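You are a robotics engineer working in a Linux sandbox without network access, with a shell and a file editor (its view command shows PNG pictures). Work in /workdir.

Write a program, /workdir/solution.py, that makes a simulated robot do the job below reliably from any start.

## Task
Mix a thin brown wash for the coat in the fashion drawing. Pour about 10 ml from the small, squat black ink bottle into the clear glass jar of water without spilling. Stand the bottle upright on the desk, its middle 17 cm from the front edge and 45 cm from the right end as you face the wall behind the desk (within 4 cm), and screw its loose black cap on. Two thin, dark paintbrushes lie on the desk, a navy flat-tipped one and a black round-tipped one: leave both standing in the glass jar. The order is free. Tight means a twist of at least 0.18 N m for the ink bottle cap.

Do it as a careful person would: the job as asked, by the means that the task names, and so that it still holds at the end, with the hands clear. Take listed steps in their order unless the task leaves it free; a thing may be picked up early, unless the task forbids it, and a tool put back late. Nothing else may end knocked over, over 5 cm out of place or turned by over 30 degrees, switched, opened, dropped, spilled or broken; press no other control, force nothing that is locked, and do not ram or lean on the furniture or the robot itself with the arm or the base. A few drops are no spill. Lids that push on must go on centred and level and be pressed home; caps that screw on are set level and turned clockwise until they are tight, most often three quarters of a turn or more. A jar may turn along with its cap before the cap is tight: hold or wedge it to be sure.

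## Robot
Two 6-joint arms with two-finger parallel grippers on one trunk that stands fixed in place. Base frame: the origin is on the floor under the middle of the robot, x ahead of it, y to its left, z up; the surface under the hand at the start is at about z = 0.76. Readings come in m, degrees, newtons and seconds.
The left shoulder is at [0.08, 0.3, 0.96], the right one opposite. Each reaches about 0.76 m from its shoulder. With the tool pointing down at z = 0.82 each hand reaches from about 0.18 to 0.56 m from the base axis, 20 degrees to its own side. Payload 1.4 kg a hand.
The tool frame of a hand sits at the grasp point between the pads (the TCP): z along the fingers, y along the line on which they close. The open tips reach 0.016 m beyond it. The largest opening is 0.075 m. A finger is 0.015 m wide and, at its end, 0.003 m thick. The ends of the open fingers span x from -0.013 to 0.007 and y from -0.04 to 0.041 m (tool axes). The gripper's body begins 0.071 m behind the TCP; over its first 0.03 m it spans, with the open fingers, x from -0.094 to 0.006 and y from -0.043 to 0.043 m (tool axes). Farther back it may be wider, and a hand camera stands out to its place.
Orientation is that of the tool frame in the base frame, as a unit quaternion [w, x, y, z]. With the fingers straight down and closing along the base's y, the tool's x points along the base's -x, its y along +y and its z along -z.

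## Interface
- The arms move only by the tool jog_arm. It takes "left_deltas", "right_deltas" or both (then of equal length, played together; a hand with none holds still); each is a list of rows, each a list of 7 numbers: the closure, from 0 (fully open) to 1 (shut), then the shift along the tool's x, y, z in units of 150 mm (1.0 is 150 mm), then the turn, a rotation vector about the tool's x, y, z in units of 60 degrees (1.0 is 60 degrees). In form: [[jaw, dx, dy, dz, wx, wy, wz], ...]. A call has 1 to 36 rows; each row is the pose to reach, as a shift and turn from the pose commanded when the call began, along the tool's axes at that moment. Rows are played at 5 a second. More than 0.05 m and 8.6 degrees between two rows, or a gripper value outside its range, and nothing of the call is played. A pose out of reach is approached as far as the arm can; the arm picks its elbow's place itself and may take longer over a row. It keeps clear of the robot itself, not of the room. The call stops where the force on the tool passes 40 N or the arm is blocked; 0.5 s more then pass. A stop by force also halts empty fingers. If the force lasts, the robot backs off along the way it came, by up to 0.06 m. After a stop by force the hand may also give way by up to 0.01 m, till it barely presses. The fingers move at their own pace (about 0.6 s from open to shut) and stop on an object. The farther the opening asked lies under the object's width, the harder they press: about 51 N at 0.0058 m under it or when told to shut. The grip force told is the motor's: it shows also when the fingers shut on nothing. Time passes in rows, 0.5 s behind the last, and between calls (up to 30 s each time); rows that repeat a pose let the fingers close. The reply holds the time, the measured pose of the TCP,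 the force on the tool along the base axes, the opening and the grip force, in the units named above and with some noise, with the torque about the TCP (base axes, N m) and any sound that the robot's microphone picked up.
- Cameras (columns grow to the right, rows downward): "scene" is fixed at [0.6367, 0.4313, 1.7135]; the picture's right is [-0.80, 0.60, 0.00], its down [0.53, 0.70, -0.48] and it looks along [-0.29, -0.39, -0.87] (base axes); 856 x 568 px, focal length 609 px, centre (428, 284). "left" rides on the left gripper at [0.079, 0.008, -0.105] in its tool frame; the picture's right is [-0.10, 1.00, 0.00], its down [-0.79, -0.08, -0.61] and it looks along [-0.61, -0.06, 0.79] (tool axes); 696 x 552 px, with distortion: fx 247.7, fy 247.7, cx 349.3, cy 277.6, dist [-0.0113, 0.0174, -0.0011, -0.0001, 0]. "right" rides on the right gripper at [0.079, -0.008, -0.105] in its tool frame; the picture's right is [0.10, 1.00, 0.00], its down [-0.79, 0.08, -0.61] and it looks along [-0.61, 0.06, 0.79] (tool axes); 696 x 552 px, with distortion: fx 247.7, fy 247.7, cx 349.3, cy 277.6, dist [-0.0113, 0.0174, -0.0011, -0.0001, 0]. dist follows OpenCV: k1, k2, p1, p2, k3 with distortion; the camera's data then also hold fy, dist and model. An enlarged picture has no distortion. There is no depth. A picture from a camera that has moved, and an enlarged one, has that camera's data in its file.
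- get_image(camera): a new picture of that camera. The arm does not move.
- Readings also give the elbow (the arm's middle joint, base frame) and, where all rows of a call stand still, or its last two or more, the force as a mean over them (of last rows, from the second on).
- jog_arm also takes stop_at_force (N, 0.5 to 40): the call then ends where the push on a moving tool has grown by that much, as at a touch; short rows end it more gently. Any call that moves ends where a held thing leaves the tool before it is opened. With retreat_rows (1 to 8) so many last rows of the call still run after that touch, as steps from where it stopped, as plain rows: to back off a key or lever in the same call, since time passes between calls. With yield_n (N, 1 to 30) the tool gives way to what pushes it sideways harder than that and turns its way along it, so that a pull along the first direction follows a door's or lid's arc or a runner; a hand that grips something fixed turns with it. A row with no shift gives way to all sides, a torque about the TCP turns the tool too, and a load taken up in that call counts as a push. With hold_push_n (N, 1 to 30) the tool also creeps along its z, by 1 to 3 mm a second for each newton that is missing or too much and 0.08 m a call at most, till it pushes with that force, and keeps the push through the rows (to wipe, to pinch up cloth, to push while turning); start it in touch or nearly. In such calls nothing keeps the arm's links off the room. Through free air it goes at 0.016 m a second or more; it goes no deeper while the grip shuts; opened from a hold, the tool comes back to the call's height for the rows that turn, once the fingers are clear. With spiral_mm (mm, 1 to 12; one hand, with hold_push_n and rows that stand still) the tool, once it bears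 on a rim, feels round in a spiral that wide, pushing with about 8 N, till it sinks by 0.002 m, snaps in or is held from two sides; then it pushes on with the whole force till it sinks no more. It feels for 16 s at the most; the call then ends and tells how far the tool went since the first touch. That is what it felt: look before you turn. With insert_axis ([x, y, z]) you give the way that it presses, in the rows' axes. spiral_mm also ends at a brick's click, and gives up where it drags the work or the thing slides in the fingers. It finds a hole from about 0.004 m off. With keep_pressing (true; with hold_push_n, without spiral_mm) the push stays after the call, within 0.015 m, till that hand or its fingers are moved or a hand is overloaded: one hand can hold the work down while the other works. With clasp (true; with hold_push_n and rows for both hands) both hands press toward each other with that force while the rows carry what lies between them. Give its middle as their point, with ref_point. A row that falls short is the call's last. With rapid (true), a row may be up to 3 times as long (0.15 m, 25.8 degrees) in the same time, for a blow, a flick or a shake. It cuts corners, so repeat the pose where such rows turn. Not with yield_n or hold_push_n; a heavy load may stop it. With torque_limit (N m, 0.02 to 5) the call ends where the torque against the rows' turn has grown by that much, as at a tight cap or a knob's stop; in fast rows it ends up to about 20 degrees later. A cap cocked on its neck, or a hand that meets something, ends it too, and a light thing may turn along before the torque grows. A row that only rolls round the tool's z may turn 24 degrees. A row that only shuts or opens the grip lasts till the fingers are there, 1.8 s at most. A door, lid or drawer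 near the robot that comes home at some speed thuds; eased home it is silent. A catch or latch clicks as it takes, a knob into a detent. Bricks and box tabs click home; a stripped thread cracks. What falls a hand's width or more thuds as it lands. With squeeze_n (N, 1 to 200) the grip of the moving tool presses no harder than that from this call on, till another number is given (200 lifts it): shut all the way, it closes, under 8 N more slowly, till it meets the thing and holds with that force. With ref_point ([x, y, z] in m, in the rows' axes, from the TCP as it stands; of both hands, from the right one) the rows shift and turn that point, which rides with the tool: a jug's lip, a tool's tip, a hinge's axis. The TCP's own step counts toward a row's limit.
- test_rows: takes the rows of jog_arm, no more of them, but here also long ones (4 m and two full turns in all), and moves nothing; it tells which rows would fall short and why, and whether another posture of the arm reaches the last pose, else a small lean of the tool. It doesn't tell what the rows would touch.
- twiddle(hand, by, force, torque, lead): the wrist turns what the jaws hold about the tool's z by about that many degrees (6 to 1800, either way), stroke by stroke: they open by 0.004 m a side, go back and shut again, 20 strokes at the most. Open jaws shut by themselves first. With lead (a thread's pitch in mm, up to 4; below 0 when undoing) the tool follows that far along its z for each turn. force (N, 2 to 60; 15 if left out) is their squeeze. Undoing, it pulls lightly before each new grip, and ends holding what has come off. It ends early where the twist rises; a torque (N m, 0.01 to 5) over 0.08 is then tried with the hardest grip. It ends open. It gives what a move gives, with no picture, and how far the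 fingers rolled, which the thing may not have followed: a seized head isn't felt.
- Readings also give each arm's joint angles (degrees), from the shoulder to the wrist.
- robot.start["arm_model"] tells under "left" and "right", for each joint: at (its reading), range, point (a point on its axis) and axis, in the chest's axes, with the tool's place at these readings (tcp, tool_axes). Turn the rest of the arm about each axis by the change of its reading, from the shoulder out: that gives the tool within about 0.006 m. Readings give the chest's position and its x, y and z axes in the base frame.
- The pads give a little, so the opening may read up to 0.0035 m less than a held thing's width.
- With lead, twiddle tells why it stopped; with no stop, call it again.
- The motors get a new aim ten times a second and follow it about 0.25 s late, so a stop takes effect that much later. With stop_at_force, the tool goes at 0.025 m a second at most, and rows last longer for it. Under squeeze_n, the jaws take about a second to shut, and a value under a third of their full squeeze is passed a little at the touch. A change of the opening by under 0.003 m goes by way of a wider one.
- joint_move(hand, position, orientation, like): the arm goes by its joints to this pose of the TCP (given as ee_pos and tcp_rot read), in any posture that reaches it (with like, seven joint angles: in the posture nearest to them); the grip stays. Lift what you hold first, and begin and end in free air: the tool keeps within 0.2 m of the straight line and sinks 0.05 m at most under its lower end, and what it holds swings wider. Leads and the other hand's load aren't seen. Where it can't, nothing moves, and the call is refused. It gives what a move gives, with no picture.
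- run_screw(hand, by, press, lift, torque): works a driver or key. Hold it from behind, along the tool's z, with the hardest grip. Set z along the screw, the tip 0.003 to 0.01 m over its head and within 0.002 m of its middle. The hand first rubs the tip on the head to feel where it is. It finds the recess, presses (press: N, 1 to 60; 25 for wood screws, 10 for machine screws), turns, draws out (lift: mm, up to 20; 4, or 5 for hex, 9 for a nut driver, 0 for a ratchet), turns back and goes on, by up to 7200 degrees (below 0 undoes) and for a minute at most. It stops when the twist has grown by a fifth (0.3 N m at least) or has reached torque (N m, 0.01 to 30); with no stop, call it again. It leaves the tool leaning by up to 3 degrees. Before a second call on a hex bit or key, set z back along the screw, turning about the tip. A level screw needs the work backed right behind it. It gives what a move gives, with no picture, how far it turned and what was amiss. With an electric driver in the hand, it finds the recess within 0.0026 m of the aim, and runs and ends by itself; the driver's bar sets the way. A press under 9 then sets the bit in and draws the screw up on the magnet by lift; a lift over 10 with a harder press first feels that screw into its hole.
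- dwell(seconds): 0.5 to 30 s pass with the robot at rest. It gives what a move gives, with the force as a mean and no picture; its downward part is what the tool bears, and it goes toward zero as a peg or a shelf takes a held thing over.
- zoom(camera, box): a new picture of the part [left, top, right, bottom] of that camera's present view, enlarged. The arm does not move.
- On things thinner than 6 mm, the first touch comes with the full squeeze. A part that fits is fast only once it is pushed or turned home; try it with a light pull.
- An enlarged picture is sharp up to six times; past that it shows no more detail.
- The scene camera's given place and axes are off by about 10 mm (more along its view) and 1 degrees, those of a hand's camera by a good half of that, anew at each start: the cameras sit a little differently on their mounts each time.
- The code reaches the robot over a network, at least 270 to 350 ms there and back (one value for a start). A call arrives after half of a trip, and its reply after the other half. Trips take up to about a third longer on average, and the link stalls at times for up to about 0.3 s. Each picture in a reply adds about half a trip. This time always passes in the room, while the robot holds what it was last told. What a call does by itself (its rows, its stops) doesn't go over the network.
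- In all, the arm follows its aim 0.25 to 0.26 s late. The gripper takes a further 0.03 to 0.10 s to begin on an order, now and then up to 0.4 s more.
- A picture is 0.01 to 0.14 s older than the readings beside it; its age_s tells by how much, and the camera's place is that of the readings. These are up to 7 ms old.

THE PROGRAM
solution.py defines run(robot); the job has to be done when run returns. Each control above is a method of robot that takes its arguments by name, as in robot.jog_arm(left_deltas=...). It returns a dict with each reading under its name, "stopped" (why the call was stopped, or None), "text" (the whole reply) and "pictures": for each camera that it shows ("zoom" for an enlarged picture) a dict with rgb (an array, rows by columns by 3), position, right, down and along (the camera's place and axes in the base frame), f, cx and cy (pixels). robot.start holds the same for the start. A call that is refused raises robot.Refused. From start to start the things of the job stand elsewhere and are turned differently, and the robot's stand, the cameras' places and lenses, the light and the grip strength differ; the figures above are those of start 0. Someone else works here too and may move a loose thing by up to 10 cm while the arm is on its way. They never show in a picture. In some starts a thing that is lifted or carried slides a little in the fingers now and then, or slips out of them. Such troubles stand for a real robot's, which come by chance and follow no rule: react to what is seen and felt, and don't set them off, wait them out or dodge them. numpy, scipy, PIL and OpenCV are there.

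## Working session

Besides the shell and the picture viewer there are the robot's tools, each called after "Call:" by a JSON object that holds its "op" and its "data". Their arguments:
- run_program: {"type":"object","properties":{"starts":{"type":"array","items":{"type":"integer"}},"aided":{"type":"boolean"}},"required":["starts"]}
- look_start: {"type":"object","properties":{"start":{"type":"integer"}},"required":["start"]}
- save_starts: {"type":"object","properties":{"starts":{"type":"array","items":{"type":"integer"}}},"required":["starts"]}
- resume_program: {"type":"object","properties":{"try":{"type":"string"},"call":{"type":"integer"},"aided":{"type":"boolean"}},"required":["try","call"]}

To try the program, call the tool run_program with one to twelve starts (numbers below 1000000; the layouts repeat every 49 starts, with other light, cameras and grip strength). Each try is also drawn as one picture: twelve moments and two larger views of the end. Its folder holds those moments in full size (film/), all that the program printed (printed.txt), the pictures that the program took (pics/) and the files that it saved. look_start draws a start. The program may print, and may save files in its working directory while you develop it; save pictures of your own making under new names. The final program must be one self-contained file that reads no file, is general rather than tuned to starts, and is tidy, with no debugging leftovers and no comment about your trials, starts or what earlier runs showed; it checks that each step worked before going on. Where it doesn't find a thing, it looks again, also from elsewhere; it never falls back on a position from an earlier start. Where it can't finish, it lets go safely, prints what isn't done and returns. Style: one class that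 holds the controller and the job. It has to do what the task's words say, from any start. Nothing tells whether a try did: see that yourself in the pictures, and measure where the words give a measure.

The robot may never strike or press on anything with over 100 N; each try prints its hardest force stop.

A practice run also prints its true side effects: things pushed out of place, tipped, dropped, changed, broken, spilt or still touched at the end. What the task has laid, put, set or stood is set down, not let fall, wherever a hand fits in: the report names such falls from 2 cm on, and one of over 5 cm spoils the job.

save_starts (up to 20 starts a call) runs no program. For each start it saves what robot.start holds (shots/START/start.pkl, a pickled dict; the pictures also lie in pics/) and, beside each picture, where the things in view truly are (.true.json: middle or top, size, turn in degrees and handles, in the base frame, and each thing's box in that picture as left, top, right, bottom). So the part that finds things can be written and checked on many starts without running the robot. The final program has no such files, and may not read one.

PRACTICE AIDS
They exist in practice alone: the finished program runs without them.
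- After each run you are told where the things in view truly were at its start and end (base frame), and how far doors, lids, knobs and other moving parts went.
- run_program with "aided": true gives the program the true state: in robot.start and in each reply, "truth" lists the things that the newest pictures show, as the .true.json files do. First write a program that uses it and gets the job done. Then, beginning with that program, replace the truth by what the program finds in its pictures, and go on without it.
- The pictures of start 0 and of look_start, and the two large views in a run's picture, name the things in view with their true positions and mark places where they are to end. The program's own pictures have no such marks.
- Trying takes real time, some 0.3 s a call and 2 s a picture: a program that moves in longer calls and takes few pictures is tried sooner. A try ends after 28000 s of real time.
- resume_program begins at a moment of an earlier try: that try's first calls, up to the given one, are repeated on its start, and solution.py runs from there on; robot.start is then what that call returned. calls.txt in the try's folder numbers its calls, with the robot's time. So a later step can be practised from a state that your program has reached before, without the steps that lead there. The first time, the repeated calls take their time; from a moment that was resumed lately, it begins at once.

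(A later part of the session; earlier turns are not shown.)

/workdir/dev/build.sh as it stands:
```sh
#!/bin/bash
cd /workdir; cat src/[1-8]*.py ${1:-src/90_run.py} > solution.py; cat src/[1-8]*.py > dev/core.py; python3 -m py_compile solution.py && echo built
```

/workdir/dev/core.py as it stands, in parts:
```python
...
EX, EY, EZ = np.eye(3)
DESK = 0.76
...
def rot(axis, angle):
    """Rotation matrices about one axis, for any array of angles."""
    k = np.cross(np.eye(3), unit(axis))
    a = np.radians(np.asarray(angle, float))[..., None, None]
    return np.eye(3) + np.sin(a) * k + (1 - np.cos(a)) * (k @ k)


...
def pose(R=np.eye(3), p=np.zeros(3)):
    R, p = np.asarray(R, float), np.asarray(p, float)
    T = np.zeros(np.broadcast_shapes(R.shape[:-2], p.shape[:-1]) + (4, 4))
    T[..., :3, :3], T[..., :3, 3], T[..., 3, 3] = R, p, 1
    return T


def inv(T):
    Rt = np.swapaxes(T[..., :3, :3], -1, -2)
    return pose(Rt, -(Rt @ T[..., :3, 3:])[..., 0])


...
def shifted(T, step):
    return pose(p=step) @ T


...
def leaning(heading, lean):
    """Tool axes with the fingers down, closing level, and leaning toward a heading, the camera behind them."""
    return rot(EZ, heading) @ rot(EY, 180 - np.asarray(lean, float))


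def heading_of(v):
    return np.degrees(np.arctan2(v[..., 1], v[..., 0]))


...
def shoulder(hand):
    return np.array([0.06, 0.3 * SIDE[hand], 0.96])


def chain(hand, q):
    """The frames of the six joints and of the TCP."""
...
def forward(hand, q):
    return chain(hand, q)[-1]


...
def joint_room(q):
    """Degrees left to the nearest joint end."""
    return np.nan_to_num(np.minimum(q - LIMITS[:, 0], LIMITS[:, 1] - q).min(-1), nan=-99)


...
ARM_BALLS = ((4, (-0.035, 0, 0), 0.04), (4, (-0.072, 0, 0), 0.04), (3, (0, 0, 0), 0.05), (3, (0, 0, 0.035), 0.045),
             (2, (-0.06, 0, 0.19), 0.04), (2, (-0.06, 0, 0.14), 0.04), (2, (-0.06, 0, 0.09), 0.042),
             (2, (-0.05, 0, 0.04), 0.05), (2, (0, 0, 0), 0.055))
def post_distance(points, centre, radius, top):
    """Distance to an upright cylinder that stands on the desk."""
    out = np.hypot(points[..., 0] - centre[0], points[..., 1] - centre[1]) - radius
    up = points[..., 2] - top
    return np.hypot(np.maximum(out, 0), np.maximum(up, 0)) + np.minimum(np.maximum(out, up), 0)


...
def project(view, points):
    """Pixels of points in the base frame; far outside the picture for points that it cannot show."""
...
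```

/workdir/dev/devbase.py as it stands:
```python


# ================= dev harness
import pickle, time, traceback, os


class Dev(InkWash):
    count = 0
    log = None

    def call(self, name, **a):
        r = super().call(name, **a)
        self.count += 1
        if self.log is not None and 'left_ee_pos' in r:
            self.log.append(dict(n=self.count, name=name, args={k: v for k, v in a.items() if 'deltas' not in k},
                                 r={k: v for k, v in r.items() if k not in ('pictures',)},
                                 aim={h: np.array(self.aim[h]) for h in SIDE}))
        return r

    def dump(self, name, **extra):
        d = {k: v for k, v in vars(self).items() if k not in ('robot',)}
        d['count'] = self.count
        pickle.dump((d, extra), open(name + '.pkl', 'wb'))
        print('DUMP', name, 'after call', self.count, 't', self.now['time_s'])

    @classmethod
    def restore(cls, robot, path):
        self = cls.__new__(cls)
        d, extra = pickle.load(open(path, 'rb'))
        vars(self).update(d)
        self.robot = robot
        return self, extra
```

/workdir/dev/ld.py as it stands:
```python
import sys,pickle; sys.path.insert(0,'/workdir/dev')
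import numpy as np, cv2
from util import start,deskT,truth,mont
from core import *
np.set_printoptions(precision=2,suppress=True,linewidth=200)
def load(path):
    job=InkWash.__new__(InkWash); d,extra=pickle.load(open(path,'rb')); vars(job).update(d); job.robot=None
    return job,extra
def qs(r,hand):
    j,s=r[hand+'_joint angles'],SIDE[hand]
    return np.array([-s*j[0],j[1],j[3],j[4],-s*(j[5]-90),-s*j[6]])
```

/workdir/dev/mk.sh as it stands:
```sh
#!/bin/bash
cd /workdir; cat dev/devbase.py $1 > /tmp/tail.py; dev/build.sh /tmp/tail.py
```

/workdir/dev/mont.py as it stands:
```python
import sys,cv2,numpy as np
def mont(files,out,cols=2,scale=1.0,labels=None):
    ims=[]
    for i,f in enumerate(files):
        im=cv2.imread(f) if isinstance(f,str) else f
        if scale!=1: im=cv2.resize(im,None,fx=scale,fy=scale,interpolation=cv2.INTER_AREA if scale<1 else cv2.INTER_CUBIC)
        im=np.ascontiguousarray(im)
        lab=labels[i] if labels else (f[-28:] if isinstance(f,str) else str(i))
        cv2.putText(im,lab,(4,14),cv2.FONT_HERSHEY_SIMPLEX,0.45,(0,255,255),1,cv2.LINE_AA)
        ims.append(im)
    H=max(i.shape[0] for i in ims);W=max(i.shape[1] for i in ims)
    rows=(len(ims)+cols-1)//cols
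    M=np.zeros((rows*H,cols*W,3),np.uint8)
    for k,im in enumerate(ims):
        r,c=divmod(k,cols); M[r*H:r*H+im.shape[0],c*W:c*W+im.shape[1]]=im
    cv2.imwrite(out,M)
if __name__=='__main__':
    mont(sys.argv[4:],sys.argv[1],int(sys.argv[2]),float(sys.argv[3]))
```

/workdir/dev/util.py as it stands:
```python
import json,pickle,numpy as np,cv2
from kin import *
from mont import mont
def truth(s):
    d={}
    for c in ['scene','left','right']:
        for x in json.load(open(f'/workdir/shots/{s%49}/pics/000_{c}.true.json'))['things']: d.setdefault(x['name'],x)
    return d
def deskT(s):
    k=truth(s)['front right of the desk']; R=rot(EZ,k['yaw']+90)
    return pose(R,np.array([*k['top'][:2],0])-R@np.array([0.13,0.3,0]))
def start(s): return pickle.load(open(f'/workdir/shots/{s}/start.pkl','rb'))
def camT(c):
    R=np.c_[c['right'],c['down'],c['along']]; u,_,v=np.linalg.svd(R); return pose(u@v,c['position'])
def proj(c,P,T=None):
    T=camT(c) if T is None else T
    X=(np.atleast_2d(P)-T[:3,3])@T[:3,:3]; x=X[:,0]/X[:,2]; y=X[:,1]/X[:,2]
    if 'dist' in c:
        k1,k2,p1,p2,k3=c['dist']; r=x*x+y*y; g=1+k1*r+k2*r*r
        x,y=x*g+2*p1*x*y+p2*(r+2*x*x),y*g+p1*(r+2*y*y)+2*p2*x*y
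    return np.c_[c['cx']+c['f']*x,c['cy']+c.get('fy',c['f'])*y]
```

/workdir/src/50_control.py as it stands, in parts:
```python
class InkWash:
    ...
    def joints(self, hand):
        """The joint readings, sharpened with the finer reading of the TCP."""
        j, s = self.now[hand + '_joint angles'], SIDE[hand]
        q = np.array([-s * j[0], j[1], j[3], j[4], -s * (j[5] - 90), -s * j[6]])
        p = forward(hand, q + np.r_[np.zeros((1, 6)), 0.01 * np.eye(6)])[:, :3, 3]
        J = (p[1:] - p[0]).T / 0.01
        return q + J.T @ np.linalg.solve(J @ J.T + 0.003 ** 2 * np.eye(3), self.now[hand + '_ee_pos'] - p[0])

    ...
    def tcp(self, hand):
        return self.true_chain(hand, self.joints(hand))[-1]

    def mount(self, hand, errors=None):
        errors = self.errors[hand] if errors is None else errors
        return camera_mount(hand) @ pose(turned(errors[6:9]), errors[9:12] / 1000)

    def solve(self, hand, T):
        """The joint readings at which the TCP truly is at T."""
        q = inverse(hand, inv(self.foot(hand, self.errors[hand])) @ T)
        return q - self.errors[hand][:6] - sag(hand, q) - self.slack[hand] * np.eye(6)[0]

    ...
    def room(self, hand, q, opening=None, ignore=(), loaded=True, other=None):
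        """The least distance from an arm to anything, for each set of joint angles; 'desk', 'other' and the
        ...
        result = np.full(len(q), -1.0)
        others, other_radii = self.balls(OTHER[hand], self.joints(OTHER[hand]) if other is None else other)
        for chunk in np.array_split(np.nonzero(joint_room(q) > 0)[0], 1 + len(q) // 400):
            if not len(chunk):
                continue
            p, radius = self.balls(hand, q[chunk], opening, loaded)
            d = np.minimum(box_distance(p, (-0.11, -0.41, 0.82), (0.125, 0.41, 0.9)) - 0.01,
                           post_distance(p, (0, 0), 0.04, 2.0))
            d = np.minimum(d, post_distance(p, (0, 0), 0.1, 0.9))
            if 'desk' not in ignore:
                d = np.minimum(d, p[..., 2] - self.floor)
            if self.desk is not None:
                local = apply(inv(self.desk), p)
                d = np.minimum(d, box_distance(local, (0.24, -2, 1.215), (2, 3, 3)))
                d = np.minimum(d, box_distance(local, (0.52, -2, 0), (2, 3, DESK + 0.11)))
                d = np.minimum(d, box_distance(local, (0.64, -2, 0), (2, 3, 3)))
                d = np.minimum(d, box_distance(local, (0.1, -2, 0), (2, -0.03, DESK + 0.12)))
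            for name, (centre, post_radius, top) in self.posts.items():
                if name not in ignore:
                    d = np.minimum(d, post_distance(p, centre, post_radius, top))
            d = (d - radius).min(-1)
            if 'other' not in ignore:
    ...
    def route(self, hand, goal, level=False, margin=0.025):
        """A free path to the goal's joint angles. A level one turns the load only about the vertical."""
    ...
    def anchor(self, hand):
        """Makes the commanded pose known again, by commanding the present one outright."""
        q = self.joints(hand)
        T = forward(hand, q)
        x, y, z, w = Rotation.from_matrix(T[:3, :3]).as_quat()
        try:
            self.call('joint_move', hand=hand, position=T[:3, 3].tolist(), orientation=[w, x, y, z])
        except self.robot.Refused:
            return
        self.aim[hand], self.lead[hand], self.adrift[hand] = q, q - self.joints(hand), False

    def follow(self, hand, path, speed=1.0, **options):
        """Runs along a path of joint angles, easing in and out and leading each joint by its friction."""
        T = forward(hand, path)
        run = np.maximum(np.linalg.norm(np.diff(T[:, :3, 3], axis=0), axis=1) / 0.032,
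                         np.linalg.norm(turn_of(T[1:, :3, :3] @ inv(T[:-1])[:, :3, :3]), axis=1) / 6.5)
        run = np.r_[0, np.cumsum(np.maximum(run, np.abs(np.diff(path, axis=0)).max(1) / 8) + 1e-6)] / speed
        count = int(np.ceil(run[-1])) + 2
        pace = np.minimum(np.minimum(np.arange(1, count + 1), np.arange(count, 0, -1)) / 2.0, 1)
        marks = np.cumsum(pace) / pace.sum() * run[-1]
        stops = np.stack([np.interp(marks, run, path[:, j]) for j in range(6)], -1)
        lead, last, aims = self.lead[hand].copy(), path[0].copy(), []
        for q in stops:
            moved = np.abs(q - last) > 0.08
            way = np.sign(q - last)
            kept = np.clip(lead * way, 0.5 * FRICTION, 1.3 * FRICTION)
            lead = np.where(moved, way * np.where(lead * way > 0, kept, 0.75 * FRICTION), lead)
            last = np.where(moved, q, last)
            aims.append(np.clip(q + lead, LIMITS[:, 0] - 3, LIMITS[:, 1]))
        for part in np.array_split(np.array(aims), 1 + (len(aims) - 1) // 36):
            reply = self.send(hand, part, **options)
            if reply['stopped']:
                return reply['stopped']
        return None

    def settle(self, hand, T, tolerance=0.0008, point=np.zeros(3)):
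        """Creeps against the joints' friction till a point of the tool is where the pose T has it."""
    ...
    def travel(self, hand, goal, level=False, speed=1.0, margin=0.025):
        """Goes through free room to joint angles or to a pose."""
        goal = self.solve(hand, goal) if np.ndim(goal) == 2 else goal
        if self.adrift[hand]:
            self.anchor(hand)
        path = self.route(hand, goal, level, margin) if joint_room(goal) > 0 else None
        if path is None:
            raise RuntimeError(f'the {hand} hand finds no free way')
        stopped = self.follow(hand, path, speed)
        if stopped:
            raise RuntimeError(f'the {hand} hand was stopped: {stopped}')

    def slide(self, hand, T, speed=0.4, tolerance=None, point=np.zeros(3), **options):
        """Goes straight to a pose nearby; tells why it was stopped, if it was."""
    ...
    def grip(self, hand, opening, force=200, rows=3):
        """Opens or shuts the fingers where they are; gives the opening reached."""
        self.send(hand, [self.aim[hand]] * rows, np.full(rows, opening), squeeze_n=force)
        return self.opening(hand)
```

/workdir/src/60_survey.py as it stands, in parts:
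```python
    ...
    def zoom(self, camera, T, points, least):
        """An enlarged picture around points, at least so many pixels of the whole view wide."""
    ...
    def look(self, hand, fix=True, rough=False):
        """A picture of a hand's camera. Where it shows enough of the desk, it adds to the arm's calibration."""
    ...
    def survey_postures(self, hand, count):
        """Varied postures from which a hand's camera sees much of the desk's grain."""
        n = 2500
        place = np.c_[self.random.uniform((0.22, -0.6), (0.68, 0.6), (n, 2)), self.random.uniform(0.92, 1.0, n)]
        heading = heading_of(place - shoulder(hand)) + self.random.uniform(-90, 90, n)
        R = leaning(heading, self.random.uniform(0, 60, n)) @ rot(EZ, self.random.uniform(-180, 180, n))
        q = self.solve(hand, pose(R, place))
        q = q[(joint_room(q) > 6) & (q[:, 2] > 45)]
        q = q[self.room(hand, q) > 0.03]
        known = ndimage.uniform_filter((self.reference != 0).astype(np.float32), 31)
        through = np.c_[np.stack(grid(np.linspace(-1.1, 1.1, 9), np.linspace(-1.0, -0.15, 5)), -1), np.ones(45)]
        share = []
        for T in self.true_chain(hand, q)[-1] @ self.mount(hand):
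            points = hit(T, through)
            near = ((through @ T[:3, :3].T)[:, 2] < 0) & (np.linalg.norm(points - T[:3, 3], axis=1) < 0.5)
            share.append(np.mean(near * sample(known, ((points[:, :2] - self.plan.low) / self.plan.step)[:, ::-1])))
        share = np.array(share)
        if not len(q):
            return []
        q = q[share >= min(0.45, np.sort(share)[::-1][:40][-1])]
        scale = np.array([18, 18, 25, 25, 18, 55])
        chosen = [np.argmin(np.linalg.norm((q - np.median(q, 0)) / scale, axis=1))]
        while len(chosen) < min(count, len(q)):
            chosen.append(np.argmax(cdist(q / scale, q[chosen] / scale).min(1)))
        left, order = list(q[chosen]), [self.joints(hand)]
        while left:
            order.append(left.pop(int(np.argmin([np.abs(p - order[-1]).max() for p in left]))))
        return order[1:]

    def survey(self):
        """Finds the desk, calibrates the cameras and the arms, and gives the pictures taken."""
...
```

```bash
cd /workdir && python3 - <<'E'
p='src/50_control.py'; s=open(p).read()
s=s.replace("""            if reply['stopped']:
                return reply['stopped']
        return None
""","""            if self.adrift[hand]:
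                return reply['stopped'] or 'it fell short'
        return None
""")
s=s.replace("""        T = forward(hand, path)
        run = np.maximum(""","""        if self.adrift[hand]:
            self.anchor(hand)
        T = forward(hand, path)
        run = np.maximum(""")
s=s.replace("""        if self.adrift[hand]:
            self.anchor(hand)
        path = self.route(""","""        path = self.route(""")
s=s.replace("""        except self.robot.Refused:
            return
""","""        except self.robot.Refused:
            pass
""")
s=s.replace("""            d = np.minimum(d, post_distance(p, (0, 0), 0.1, 0.9))
""","""            d = np.minimum(d, post_distance(p, (0, 0), 0.1, 0.9))
            elbow = chain(hand, q[chunk])[2][:, None, :3, 3] - shoulder(hand)
            own = p[:, :-len(ARM_BALLS)] - shoulder(hand)
            share = np.clip((own * elbow).sum(-1) / (elbow * elbow).sum(-1), -0.3, 1)[..., None]
            d[:, :-len(ARM_BALLS)] = np.minimum(d[:, :-len(ARM_BALLS)], np.linalg.norm(own - share * elbow, axis=-1) - 0.065)
""")
open(p,'w').write(s)
p='src/60_survey.py'; s=open(p).read()
s=s.replace("q = q[(joint_room(q) > 6) & (q[:, 2] > 45)]","q = q[(joint_room(q) > 6) & (q[:, 2] > 48) & (q[:, 2] < 140) & (q[:, 1] > -30)]")
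open(p,'w').write(s)
E
cat > /tmp/a.py <<'E'
from ld import *
job,ex=load('runs/007_start32/fail.pkl')
print(job.room('right',job.joints('right')), job.room('right',job.joints('right'),ignore=('desk',)))
job,ex=load('runs/007_start0/survey.pkl')
t=truth(0)
ims=[]
for n in ('ink bottle','jar of clean water','ink bottle cap'):
    c=np.array(t[n]['centre']); 
    vs=sorted([v for v in ex['views']+ex['tiles'] if np.all((project(v,c)>40)&(project(v,c)<np.array(v.rgb.shape[1::-1])-40))],key=lambda v:np.linalg.norm(v.T[:3,3]-c)/v.f)[:5]
    for v in vs:
        h=t[n]['size'][2]; r=t[n]['size'][0]/2
        s=v.f*0.08/np.linalg.norm(v.T[:3,3]-c)*(1 if 'jar' in n else .5); uv=project(v,c)
        k=120/s
        M=np.array([[k,0,120-k*uv[0]],[0,k,120-k*uv[1]]]); im=cv2.warpAffine(v.rgb[...,::-1].copy(),M,(240,240),flags=cv2.INTER_CUBIC)
        a=np.radians(np.arange(0,360,15))
        for z in (0,h):
            for p in project(v,np.c_[c[0]+r*np.cos(a),c[1]+r*np.sin(a),np.full(len(a),DESK+z)]):
                cv2.circle(im,tuple(int(x) for x in (p-uv)*k+120),1,(0,255,0),-1)
        ims.append(im)
    while len(ims)%5: ims.append(np.zeros((240,240,3),np.uint8))
mont(ims,'view/a.png',5)
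E
dev/build.sh dev/empty.py; dev/py /tmp/a.py
```

```text
built
[-0.01] [-0.01]
```

View /workdir/view/a.png

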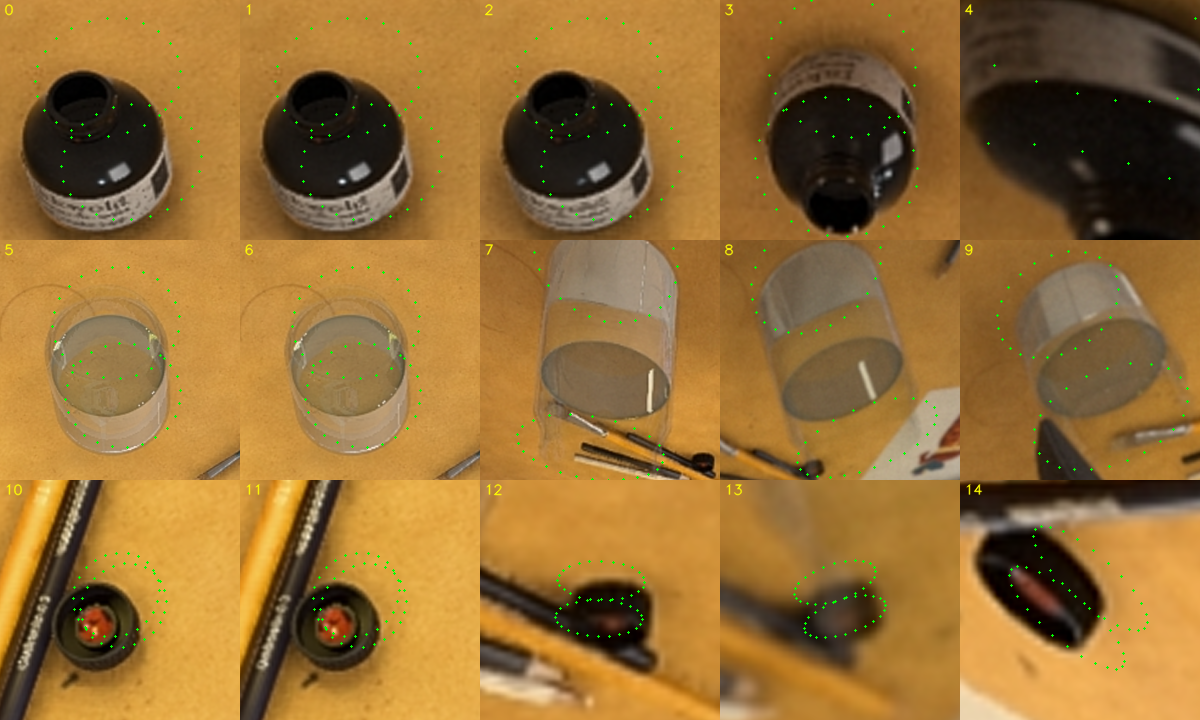

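```bash
cd /workdir && cat >> dev/devbase.py <<'E'

def save(name, view):
    cv2.imwrite(name + '.png', np.ascontiguousarray(view.rgb[..., ::-1]))

def tru(reply, *names):
    return [t for t in reply.get('truth', []) if any(n in t['name'] for n in names)]

np.set_printoptions(precision=3, suppress=True, linewidth=200)
E
cat > dev/e2.py <<'E'

def run(robot):
    job, ex = Dev.restore(robot, '/workdir/runs/007_start0/survey.pkl'); job.log = []
    off = np.array([0.0105, 0.0015, 0])
    bottle = np.array([0.444, -0.205, DESK]) + off; jar = np.array([0.431, 0.038, DESK]) + off
    job.floor = DESK + 0.015
    job.posts = dict(jar=(jar, 0.042, DESK + 0.11), bottle=(bottle, 0.024, DESK + 0.05))
    h = 'right'
    G = pose(leaning(heading_of(bottle - shoulder(h)), 0), bottle + 0.022 * EZ)
    job.travel(h, shifted(G, 0.07 * EZ)); job.settle(h, shifted(G, 0.07 * EZ))
    save('a0', job.look(h))
    print('slide', job.slide(h, G, tolerance=0.001), (job.tcp(h) - G)[:3, 3] * 1000)
    save('a1', job.look(h, fix=False))
    print('grip', job.grip(h, 0, 25, rows=7), job.now[h + '_finger_force'])
    held = inv(job.tcp(h)) @ pose(p=bottle)
    del job.posts['bottle']
    job.slide(h, shifted(G, 0.15 * EZ))
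    save('a2', job.look(h, fix=False))
    print(job.call('get_image', camera='scene').get('truth'))
    # the left camera watches from the side
    lip = jar + (0.108 + 0.025) * EZ
    head = heading_of(jar - shoulder(h))
    def pour_pose(tilt):
        R = leaning(head, tilt)
        return pose(R, lip + max(0, 70 - tilt) / 70 * 0.035 * EZ - R @ (0.011, 0, -0.026))
    job.travel(h, pour_pose(0), level=True)
    best = None
    for hd in range(-90, 91, 10):
        for lean in (30, 45, 60):
            for roll in (0, 90, -90, 180):
                R = leaning(hd, lean) @ rot(EZ, roll); C = R @ job.mount('left')[:3, :3]
                if C[2, 2] < -0.6 or C[2, 2] > -0.2: continue
                T = pose(R, lip - 0.03 * EZ - 0.2 * C[:, 2] - R @ job.mount('left')[:3, 3])
                q = job.solve('left', T)
                if joint_room(q) > 5:
                    r = min(job.room('left', q, other=job.solve(h, pour_pose(t)))[0] for t in (0, 60, 110))
                    s = min(r, 0.03) * 30 + abs(np.sin(np.radians(heading_of(C[:, 2]) - head)))
                    if r > 0.015 and (best is None or s > best[0]): best = (s, q, r)
    print(best)
    if best: job.travel('left', best[1])
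    job.dump('prepour', jar=jar, head=head, lip=lip)
    last = 0
    for tilt in (30, 45, 55, 60, 65, 70, 75, 80, 85, 90, 95):
        path = job.solve(h, np.array([pour_pose(t) for t in np.linspace(last, tilt, 12)])); last = tilt
        st = job.follow(h, path, 0.4)
        job.call('dwell', seconds=1.0)
        T = job.tcp(h); 
        pts = jar + np.array([(0.045, 0.045, 0.03), (-0.045, -0.045, 0.03), (0, 0, 0.16)])
        r = job.call('get_image', camera=h)
        print(tilt, st, 'tilt', np.degrees(np.arccos(-T[2, 2])), 't', job.now['time_s'], tru(r, 'ink bottle', 'jar'))
        cv2.imwrite(f'r{tilt}.png', r['pictures'][h]['rgb'][..., ::-1])
        save(f'l{tilt}', job.zoom('left', job.tcp('left') @ job.mount('left'), pts, 116))
    job.follow(h, job.solve(h, np.array([pour_pose(t) for t in np.linspace(last, 0, 40)])), 1)
    print(job.now['text'])
    job.dump('poured')
E
dev/mk.sh dev/e2.py
```

```text
built
```

Call:
{"op": "resume_program", "data": {"try": "007_start0", "call": 58, "aided": true}}

```text
start 0: the program crashed; ended at 164 s after 18 calls; force stops 0; side effects: ink is still touched; picture: runs/008_start0/film.png
truly, at the start (base frame, m): ink bottle middle [0.444, -0.205, 0.784], turned -120.0 degrees; jar of clean water middle [0.431, 0.038, 0.814], turned -74.0 degrees; front right of the desk top [0.38, -0.25, 0.76], turned -90.0 degrees; navy flat brush middle [0.319, 0.12, 0.763], turned -90.0 degrees; black round brush middle [0.48, 0.32, 0.763], turned 90.0 degrees; green sketching pencil middle [0.555, -0.214, 0.764], turned 7.0 degrees; eraser middle [0.55, -0.4, 0.766], turned -70.0 degrees; blunt red pencil middle [0.587, -0.225, 0.764], turned 6.0 degrees; cap of the burnt sienna tube middle [0.593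, 0.519, 0.772], turned -90.0 degrees; hair dryer middle [0.735, -0.321, 0.787], turned -91.0 degrees; coat study middle [0.695, 0.288, 0.76], its own corners [[0.548, 0.395, 0.76], [0.545, 0.185, 0.76], [0.842, 0.181, 0.76], [0.845, 0.391, 0.76]], 100% lying open; ink bottle cap middle [0.664, 0.092, 0.766], turned -90.0 degrees; hair dryer's key middle [0.749, -0.366, 0.804], slid to -0.0 (shut 0.0, open 0.002); navy fine liner middle [0.656, 0.06, 0.765], turned -48.0 degrees; long yellow brush middle [0.656, 0.044, 0.765], turned 132.0 degrees; green paint palette middle [0.705, 0.502, 0.762], turned -91.0 degrees
truly, at the end (base frame, m): ink bottle middle [0.441, -0.206, 0.928], turned -119.0 degrees; jar of clean water middle [0.431, 0.038, 0.814], turned -74.0 degrees; front right of the desk top [0.38, -0.25, 0.76], turned -90.0 degrees; navy flat brush middle [0.319, 0.12, 0.763], turned -90.0 degrees; black round brush middle [0.48, 0.32, 0.763], turned 90.0 degrees; green sketching pencil middle [0.555, -0.214, 0.764], turned 7.0 degrees; blunt red pencil middle [0.587, -0.225, 0.764], turned 6.0 degrees; eraser middle [0.55, -0.4, 0.766], turned -70.0 degrees; hair dryer middle [0.735, -0.321, 0.787], turned -91.0 degrees; long yellow brush middle [0.656, 0.044, 0.765], turned 132.0 degrees; charcoal pencil middle [0.678, 0.018, 0.764], turned -37.0 degrees; hair dryer's key middle [0.749, -0.366, 0.804], slid to -0.0 (shut 0.0, open 0.002); white pastel pencil middle [0.705, 0.014, 0.764], turned -30.0 degrees; warm lamp head middle [0.563, -0.13, 1.281], turned to -0.0 degrees (shut -35.0, open 35.0); navy fine liner middle [0.656, 0.06, 0.765], turned -48.0 degrees; cap of the olive green tube middle [0.563, 0.689, 0.775], turned -101.0 degrees
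truly, parts that move: hair dryer's key slides from 0 (shut) to 2 (open) mm: -0 at the start, -0 to -0 on the way, -0 at the end; warm lamp head turns from -35 (shut) to 35 (open) degrees: -0 at the start, -0 to -0 on the way, -0 at the end
re': [0.319, 0.12, 0.763], 'size': [0.006, 0.005, 0.201], 'yaw': -90.0, 'tilt': 90, 'foot_top_z': [0.759, 0.766]}, {'name': 'black round brush', 'centre': [0.48, 0.32, 0.763], 'size': [0.005, 0.005, 0.16], 'yaw': 90.0, 'tilt': 90, 'foot_top_z': [0.76, 0.765]}, {'name': 'green sketching pencil', 'centre': [0.555, -0.214, 0.764], 'size': [0.009, 0.007, 0.17], 'yaw': 7.0, 'tilt': 90, 'foot_top_z': [0.76, 0.767]}, {'name': 'blunt red pencil', 'centre': [0.587, -0.225, 0.764], 'size': [0.009, 0.007, 0.15], 'yaw': 6.0, 'tilt': 90, 'foot_top_z': [0.76, 0.767]}, {'name': 'eraser', 'centre': [0.55, -0.4, 0.766], 'size': [0.062, 0.022, 0.012], 'yaw': -70.0, 'tilt': 0, 'foot_top_z': [0.76, 0.772]}, {'name': 'hair dryer', 'centre': [0.735, -0.321, 0.787], 'size': [0.164, 0.175, 0.076], 'yaw': -91.0, 'tilt': 9, 'foot_top_z': [0.733, 0.841]}, {'name': 'long yellow brush', 'centre': [0.656, 0.044, 0.765], 'size': [0.017, 0.011, 0.283], 'yaw': 132.0, 'tilt': 90, 'foot_top_z': [0.759, 0.772]}, {'name': 'charcoal pencil', 'centre': [0.678, 0.018, 0.764], 'size': [0.009, 0.007, 0.15], 'yaw': -37.0, 'tilt': 90, 'foot_top_z': [0.76, 0.767]}, {'name': "hair dryer's key", 'centre': [0.749, -0.366, 0.804], 'handles': [[0.749, -0.366, 0.806]], 'moves': 'slides', 'axis': [-0.15, -0.04, -0.99], 'now': -0.0, 'shut_open': [0.0, 0.002]}, {'name': 'white pastel pencil', 'centre': [0.705, 0.014, 0.764], 'size': [0.009, 0.007, 0.17], 'yaw': -30.0, 'tilt': 90, 'foot_top_z': [0.76, 0.767]}, {'name': 'warm lamp head', 'centre': [0.563, -0.13, 1.281], 'moves': 'turns',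 'axis': [0.81, -0.58, 0.0], 'pivot': [0.552, -0.145, 1.314], 'now': -0.0, 'shut_open': [-35.0, 35.0]}, {'name': 'navy fine liner', 'centre': [0.656, 0.06, 0.765], 'size': [0.009, 0.009, 0.134], 'yaw': -48.0, 'tilt': 90, 'foot_top_z': [0.76, 0.769]}, {'name': 'cap of the olive green tube', 'centre': [0.563, 0.689, 0.775], 'size': [0.015, 0.015, 0.014], 'yaw': -101.0, 'tilt': 83, 'foot_top_z': [0.767, 0.783]}]
Traceback (most recent call last):
  File "solution.py", line 954, in run
    job.travel(h, pour_pose(0), level=True)
    ~~~~~~~~~~^^^^^^^^^^^^^^^^^^^^^^^^^^^^^
  File "solution.py", line 669, in travel
    raise RuntimeError(f'the {hand} hand finds no free way')
RuntimeError: the right hand finds no free way
```

```bash
cd /workdir && head -c 600 runs/008_start0/printed.txt; cat > /tmp/a.py <<'E'
from ld import *
job,ex=load('runs/007_start0/survey.pkl')
off = np.array([0.0105, 0.0015, 0])
bottle = np.array([0.444, -0.205, DESK]) + off; jar = np.array([0.431, 0.038, DESK]) + off
job.floor = DESK + 0.015
job.posts = dict(jar=(jar, 0.042, DESK + 0.11))
h='right'
lip = jar + (0.108 + 0.025) * EZ
head = heading_of(jar - shoulder(h))
def pour_pose(tilt):
    R = leaning(head, tilt)
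    return pose(R, lip + max(0, 70 - tilt) / 70 * 0.035 * EZ - R @ (0.011, 0, -0.026))
q=job.solve(h,np.array([pour_pose(t) for t in range(0,120,10)])); print(q, job.room(h,q,0.046))
E
dev/py /tmp/a.py; python3 dev/mont.py view/a.png 3 0.6 runs/008_start0/a?.png
```

```text
slide None [ 1.043 -0.065  0.295]
grip 0.0445 25.8
[{'name': 'ink bottle', 'centre': [0.441, -0.206, 0.928], 'size': [0.046, 0.045, 0.048], 'yaw': -119.0, 'tilt': 1, 'foot_top_z': [0.903, 0.952]}, {'name': 'jar of clean water', 'centre': [0.431, 0.038, 0.814], 'size': [0.08, 0.08, 0.108], 'yaw': -74.0, 'tilt': 0, 'foot_top_z': [0.76, 0.868]}, {'name': 'front right of the desk', 'top': [0.38, -0.25, 0.76], 'size': [0.4, 0.2], 'yaw': -90.0}, {'name': 'navy flat brush', 'centre': [0.319, 0.12, 0.763], 'size': [0.006, 0.005, 0.201], 'yaw': -90.0, 'tilt': 90, 'foot_top_z': [0.759, 0.766]}, {'name':[[  41.7      nan     nan     nan     nan     nan]
 [  41.7      nan     nan     nan     nan     nan]
 [  41.69   55.87   40.58   65.92    0.63    0.4 ]
 [  41.7    43.1    66.36   42.82    0.67    0.51]
 [  41.71   35.29   83.84   23.11    0.73    0.62]
 [  41.73   30.31   97.87    4.      0.82    0.72]
 [  41.75   28.02  109.42  -15.3     0.93    0.81]
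 [  41.79   28.67  118.58  -35.13    1.06    0.88]
 [  41.83   31.57  124.96  -54.4     1.21    0.91]
 [  41.87   37.22  128.56  -73.63    1.37    0.92]
 [  41.91   44.99  129.07  -91.88    1.52    0.89]
 [  41.96   53.82  126.43 -108.03    1.67    0.82]] [-1.   -1.    0.01  0.01  0.01  0.01  0.01  0.01  0.02  0.03 -1.   -1.  ]
```

View /workdir/view/a.png

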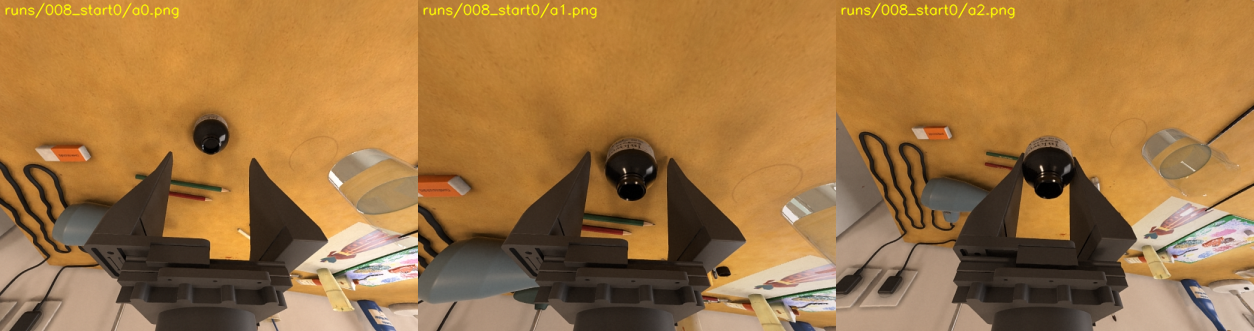

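```bash
cd /workdir && python3 - <<'E'
p='dev/e2.py'; s=open(p).read()
s=s.replace("- R @ (0.011, 0, -0.026))","- R @ (0.011, 0, -0.026) - max(0, 40 - tilt) / 40 * 0.08 * rot(EZ, head)[:, 0])")
s=s.replace("    print(job.call('get_image', camera='scene').get('truth'))\n","")
open(p,'w').write(s)
E
dev/mk.sh dev/e2.py
```

```text
built
```

Call:
{"op": "resume_program", "data": {"try": "007_start0", "call": 58, "aided": true}}

```text
start 0: the program crashed; ended at 168 s after 16 calls; force stops 0; side effects: ink is still touched; picture: runs/009_start0/film.png
truly, at the start (base frame, m): ink bottle middle [0.444, -0.205, 0.784], turned -120.0 degrees; jar of clean water middle [0.431, 0.038, 0.814], turned -74.0 degrees; front right of the desk top [0.38, -0.25, 0.76], turned -90.0 degrees; navy flat brush middle [0.319, 0.12, 0.763], turned -90.0 degrees; black round brush middle [0.48, 0.32, 0.763], turned 90.0 degrees; green sketching pencil middle [0.555, -0.214, 0.764], turned 7.0 degrees; eraser middle [0.55, -0.4, 0.766], turned -70.0 degrees; blunt red pencil middle [0.587, -0.225, 0.764], turned 6.0 degrees; cap of the burnt sienna tube middle [0.593, 0.519, 0.772], turned -90.0 degrees; hair dryer middle [0.735, -0.321, 0.787], turned -91.0 degrees; coat study middle [0.695, 0.288, 0.76], its own corners [[0.548, 0.395, 0.76], [0.545, 0.185, 0.76], [0.842, 0.181, 0.76], [0.845, 0.391, 0.76]], 100% lying open; ink bottle cap middle [0.664, 0.092, 0.766], turned -90.0 degrees; hair dryer's key middle [0.749, -0.366, 0.804], slid to -0.0 (shut 0.0, open 0.002); navy fine liner middle [0.656, 0.06, 0.765], turned -48.0 degrees; long yellow brush middle [0.656, 0.044, 0.765], turned 132.0 degrees; green paint palette middle [0.705, 0.502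, 0.762], turned -91.0 degrees
truly, at the end (base frame, m): ink bottle middle [0.43, 0.038, 0.894], turned -88.0 degrees; jar of clean water middle [0.431, 0.038, 0.814], turned -74.0 degrees; front right of the desk top [0.38, -0.25, 0.76], turned -90.0 degrees; navy flat brush middle [0.319, 0.12, 0.763], turned -90.0 degrees; black round brush middle [0.48, 0.32, 0.763], turned 90.0 degrees; long yellow brush middle [0.656, 0.044, 0.765], turned 132.0 degrees; navy fine liner middle [0.656, 0.06, 0.765], turned -48.0 degrees; ink bottle cap middle [0.664, 0.092, 0.766], turned -90.0 degrees; charcoal pencil middle [0.678, 0.018, 0.764], turned -37.0 degrees; white pastel pencil middle [0.705, 0.014, 0.764], turned -30.0 degrees; green sketching pencil middle [0.555, -0.214, 0.764], turned 7.0 degrees; blunt red pencil middle [0.587, -0.225, 0.764], turned 6.0 degrees; coat study middle [0.695, 0.288, 0.76], its own corners [[0.548, 0.395, 0.76], [0.545, 0.185, 0.76], [0.842, 0.181, 0.76], [0.845, 0.391, 0.76]], 100% lying open; cap of the olive green tube middle [0.563, 0.689, 0.775], turned -101.0 degrees; cap of the burnt sienna tube middle [0.593, 0.519, 0.772], turned -90.0 degrees; tube of olive green paint middle [0.616, 0.679, 0.768], turned -101.0 degrees
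truly, parts that move: hair dryer's key slides from 0 (shut) to 2 (open) mm: -0 at the start, -0 to -0 on the way, -0 at the end; warm lamp head turns from -35 (shut) to 35 (open) degrees: -0 at the start, -0 to -0 on the way, -0 at the end
slide None [-0.582 -0.077 -0.706]
grip 0.0445 25.2
None
DUMP prepour after call 71 t 160.3
30 None tilt 28.525185136338397 t 167.3 [{'name': 'ink bottle', 'centre': [0.43, 0.038, 0.894], 'size': [0.046, 0.045, 0.048], 'yaw': -88.0, 'tilt': 29, 'foot_top_z': [0.857, 0.93]}, {'name': 'jar of clean water', 'centre': [0.431, 0.038, 0.814], 'size': [0.08, 0.08, 0.108], 'yaw': -74.0, 'tilt': 0, 'foot_top_z': [0.76, 0.868]}, {'name': 'ink bottle cap', 'centre': [0.664, 0.092, 0.766], 'size': [0.027, 0.026, 0.012], 'yaw': -90.0, 'tilt': 180, 'foot_top_z': [0.76, 0.772]}]
Traceback (most recent call last):
  File "solution.py", line 979, in run
    save(f'l{tilt}', job.zoom('left', job.tcp('left') @ job.mount('left'), pts, 116))
    ~~~~^^^^^^^^^^^^^^^^^^^^^^^^^^^^^^^^^^^^^^^^^^^^^^^^^^^^^^^^^^^^^^^^^^^^^^^^^^^^^
  File "solution.py", line 923, in save
    cv2.imwrite(name + '.png', np.ascontiguousarray(view.rgb[..., ::-1]))
                                                    ^^^^^^^^
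AttributeError: 'NoneType' object has no attribute 'rgb'
```

```bash
cd /workdir && tail -8 runs/009_start0/calls.txt; cat > dev/e3.py <<'E'

def run(robot):
    job, ex = Dev.restore(robot, '/workdir/runs/009_start0/prepour.pkl'); job.log = []
    jar, head = ex['jar'], ex['head']; h = 'right'
    def pour_pose(tilt):
        R = leaning(head, tilt); t = np.radians(tilt)
        lip = jar + (0.108 + 0.014 + 0.048 * max(np.cos(t), 0) + 0.012 * np.sin(t)) * EZ
        return pose(R, lip - R @ (0.011, 0, -0.026) - max(0, 40 - tilt) / 40 * 0.08 * rot(EZ, head)[:, 0])
    best = None
    for hd in range(-90, 91, 10):
        for lean in (15, 30, 45, 60, 75):
            for roll in (0, 45, -45, 90, -90, 180):
              for far in (0.2, 0.26):
                R = leaning(hd, lean) @ rot(EZ, roll); C = R @ job.mount('left')[:3, :3]
                if C[2, 2] < -0.6 or C[2, 2] > -0.1: continue
                T = pose(R, jar + 0.1 * EZ - far * C[:, 2] - R @ job.mount('left')[:3, 3])
                q = job.solve('left', T)
                if joint_room(q) > 5:
                    r = min(job.room('left', q, other=job.solve(h, pour_pose(t)))[0] for t in (30, 60, 90))
                    s = min(r, 0.03) * 30 + abs(np.sin(np.radians(heading_of(C[:, 2]) - head)))
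                    if r > 0.015 and (best is None or s > best[0]): best = (s, q, r)
    print(best)
    if best: job.travel('left', best[1])
    job.dump('prepour', jar=jar, head=head)
    last = 0
    for tilt in (30, 45, 55, 60, 65, 70, 75, 80, 85, 90, 95):
        path = job.solve(h, np.array([pour_pose(t) for t in np.linspace(last, tilt, 12)])); last = tilt
        st = job.follow(h, path, 0.4)
        job.call('dwell', seconds=1.0)
        T = job.tcp(h); 
        pts = jar + np.array([(0.045, 0.045, 0.03), (-0.045, -0.045, 0.03), (0, 0, 0.18)])
        r = job.call('get_image', camera=h)
        print(tilt, st, 'tilt', np.degrees(np.arccos(-T[2, 2])), 't', job.now['time_s'], tru(r, 'ink bottle')[0])
        cv2.imwrite(f'r{tilt}.png', r['pictures'][h]['rgb'][..., ::-1])
        save(f'l{tilt}', job.zoom('left', job.tcp('left') @ job.mount('left'), pts, 116) or job.zoom('scene', job.scene, pts, 140))
    job.follow(h, job.solve(h, np.array([pour_pose(t) for t in np.linspace(last, 0, 40)])), 1)
    print(job.now['text'][-300:])
    job.dump('poured')
E
dev/mk.sh dev/e3.py
```

```text
67 149.5 s get_image
68 153.2 s jog_arm
69 157.0 s jog_arm
70 157.4 s get_image
71 160.3 s jog_arm
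72 165.5 s jog_arm
73 167.3 s dwell
74 167.7 s get_image
built
```

Call:
{"op": "resume_program", "data": {"try": "009_start0", "call": 71, "aided": true}}

```text
start 0: the program ran to its end; ended at 235 s after 46 calls; force stops 0; side effects: ink is still touched; picture: runs/010_start0/film.png
truly, at the start (base frame, m): ink bottle middle [0.444, -0.205, 0.784], turned -120.0 degrees; jar of clean water middle [0.431, 0.038, 0.814], turned -74.0 degrees; front right of the desk top [0.38, -0.25, 0.76], turned -90.0 degrees; navy flat brush middle [0.319, 0.12, 0.763], turned -90.0 degrees; black round brush middle [0.48, 0.32, 0.763], turned 90.0 degrees; green sketching pencil middle [0.555, -0.214, 0.764], turned 7.0 degrees; eraser middle [0.55, -0.4, 0.766], turned -70.0 degrees; blunt red pencil middle [0.587, -0.225, 0.764], turned 6.0 degrees; cap of the burnt sienna tube middle [0.593, 0.519, 0.772], turned -90.0 degrees; hair dryer middle [0.735, -0.321, 0.787], turned -91.0 degrees; coat study middle [0.695, 0.288, 0.76], its own corners [[0.548, 0.395, 0.76], [0.545, 0.185, 0.76], [0.842, 0.181, 0.76], [0.845, 0.391, 0.76]], 100% lying open; ink bottle cap middle [0.664, 0.092, 0.766], turned -90.0 degrees; hair dryer's key middle [0.749, -0.366, 0.804], slid to -0.0 (shut 0.0, open 0.002); navy fine liner middle [0.656, 0.06, 0.765], turned -48.0 degrees; long yellow brush middle [0.656, 0.044, 0.765], turned 132.0 degrees; green paint palette middle [0.705, 0.502, 0.762], turned -91.0 degrees
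truly, at the end (base frame, m): ink bottle middle [0.381, -0.006, 0.909], turned -91.0 degrees; jar of clean water middle [0.431, 0.038, 0.814], turned -74.0 degrees; front right of the desk top [0.38, -0.25, 0.76], turned -90.0 degrees; navy flat brush middle [0.319, 0.12, 0.763], turned -90.0 degrees; black round brush middle [0.48, 0.32, 0.763], turned 90.0 degrees; long yellow brush middle [0.656, 0.044, 0.765], turned 132.0 degrees; green sketching pencil middle [0.555, -0.214, 0.764], turned 7.0 degrees; navy fine liner middle [0.656, 0.06, 0.765], turned -48.0 degrees; charcoal pencil middle [0.678, 0.018, 0.764], turned -37.0 degrees; ink bottle cap middle [0.664, 0.092, 0.766], turned -90.0 degrees; blunt red pencil middle [0.587, -0.225, 0.764], turned 6.0 degrees; white pastel pencil middle [0.705, 0.014, 0.764], turned -30.0 degrees; coat study middle [0.695, 0.288, 0.76], its own corners [[0.548, 0.395, 0.76], [0.545, 0.185, 0.76], [0.842, 0.181, 0.76], [0.845, 0.391, 0.76]], 100% lying open; warm lamp head middle [0.563, -0.13, 1.281], turned to -0.0 degrees (shut -35.0, open 35.0); eraser middle [0.55, -0.4, 0.766], turned -70.0 degrees
truly, parts that move: hair dryer's key slides from 0 (shut) to 2 (open) mm: -0 at the start, -0 to -0 on the way, -0 at the end; warm lamp head turns from -35 (shut) to 35 (open) degrees: -0 at the start, -0 to -0 on the way, -0 at the end
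(np.float64(1.8999237035690255), array([ -3.484,  23.842, 113.524,  39.84 ,  58.982,  -6.79 ]), np.float64(0.03659735467243631))
DUMP prepour after call 72 t 168.8
30 None tilt 28.807372658302842 t 174.9 {'name': 'ink bottle', 'centre': [0.431, 0.039, 0.912], 'size': [0.046, 0.045, 0.048], 'yaw': -88.0, 'tilt': 29, 'foot_top_z': [0.875, 0.948]}
45 None tilt 43.76316102071319 t 180.9 {'name': 'ink bottle', 'centre': [0.448, 0.053, 0.915], 'size': [0.046, 0.045, 0.048], 'yaw': -82.0, 'tilt': 44, 'foot_top_z': [0.875, 0.954]}
55 None tilt 53.778163403656215 t 186.5 {'name': 'ink bottle', 'centre': [0.449, 0.053, 0.913], 'size': [0.046, 0.045, 0.048], 'yaw': -77.0, 'tilt': 54, 'foot_top_z': [0.873, 0.953]}
60 None tilt 58.59609284333775 t 191.6 {'name': 'ink bottle', 'centre': [0.449, 0.053, 0.912], 'size': [0.046, 0.045, 0.048], 'yaw': -74.0, 'tilt': 59, 'foot_top_z': [0.873, 0.952]}
65 None tilt 63.55107157701266 t 196.7 {'name': 'ink bottle', 'centre': [0.448, 0.052, 0.911], 'size': [0.046, 0.045, 0.048], 'yaw': -71.0, 'tilt': 64, 'foot_top_z': [0.872, 0.95]}
70 None tilt 68.24078859706424 t 201.8 {'name': 'ink bottle', 'centre': [0.449, 0.051, 0.91], 'size': [0.046, 0.045, 0.048], 'yaw': -68.0, 'tilt': 69, 'foot_top_z': [0.872, 0.949]}
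75 None tilt 73.61325519448229 t 207.0 {'name': 'ink bottle', 'centre': [0.449, 0.052, 0.909], 'size': [0.046, 0.045, 0.048], 'yaw': -63.0, 'tilt': 74, 'foot_top_z': [0.872, 0.947]}
80 None tilt 78.31637753676775 t 212.1 {'name': 'ink bottle', 'centre': [0.448, 0.051, 0.907], 'size': [0.046, 0.045, 0.048], 'yaw': -59.0, 'tilt': 79, 'foot_top_z': [0.871, 0.943]}
85 None tilt 83.37482474118926 t 217.3 {'name': 'ink bottle', 'centre': [0.448, 0.05, 0.905], 'size': [0.046, 0.045, 0.048], 'yaw': -54.0, 'tilt': 84, 'foot_top_z': [0.871, 0.939]}
90 None tilt 88.50094009399744 t 222.5 {'name': 'ink bottle', 'centre': [0.447, 0.05, 0.902], 'size': [0.046, 0.045, 0.048], 'yaw': -50.0, 'tilt': 89, 'foot_top_z': [0.87, 0.935]}
95 None tilt 93.67523432854163 t 227.8 {'name': 'ink bottle', 'centre': [0.446, 0.05, 0.905], 'size': [0.046, 0.045, 0.048], 'yaw': -45.0, 'tilt': 94, 'foot_top_z': [0.871, 0.939]}
ght_finger_force: 24.5
right_joint angles: [41.8, 54.5, 0.0, 41.9, 86.5, 90.6, -0.1]
right_elbow: [0.2351, -0.1432, 1.1129]
right joints allow a turn about the tool's z of: [120.0, -120.0]
chest position: [0.0001, 0.0001, 0.9598]
chest axes: [[1.0, 0.0, -0.0001], [0.0, 1.0, 0.0], [0.0001, 0.0, 1.0]]
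DUMP poured after call 117 t 234.7
```

```bash
cd /workdir && R=runs/010_start0; python3 dev/mont.py view/a.png 4 0.5 $R/l{30,45,55,60,65,70,75,80,85,90,95}.png;  python3 dev/mont.py view/b.png 4 0.5 $R/r{30,45,55,60,65,70,75,80,85,90,95}.png
```

```text
(no output)
```

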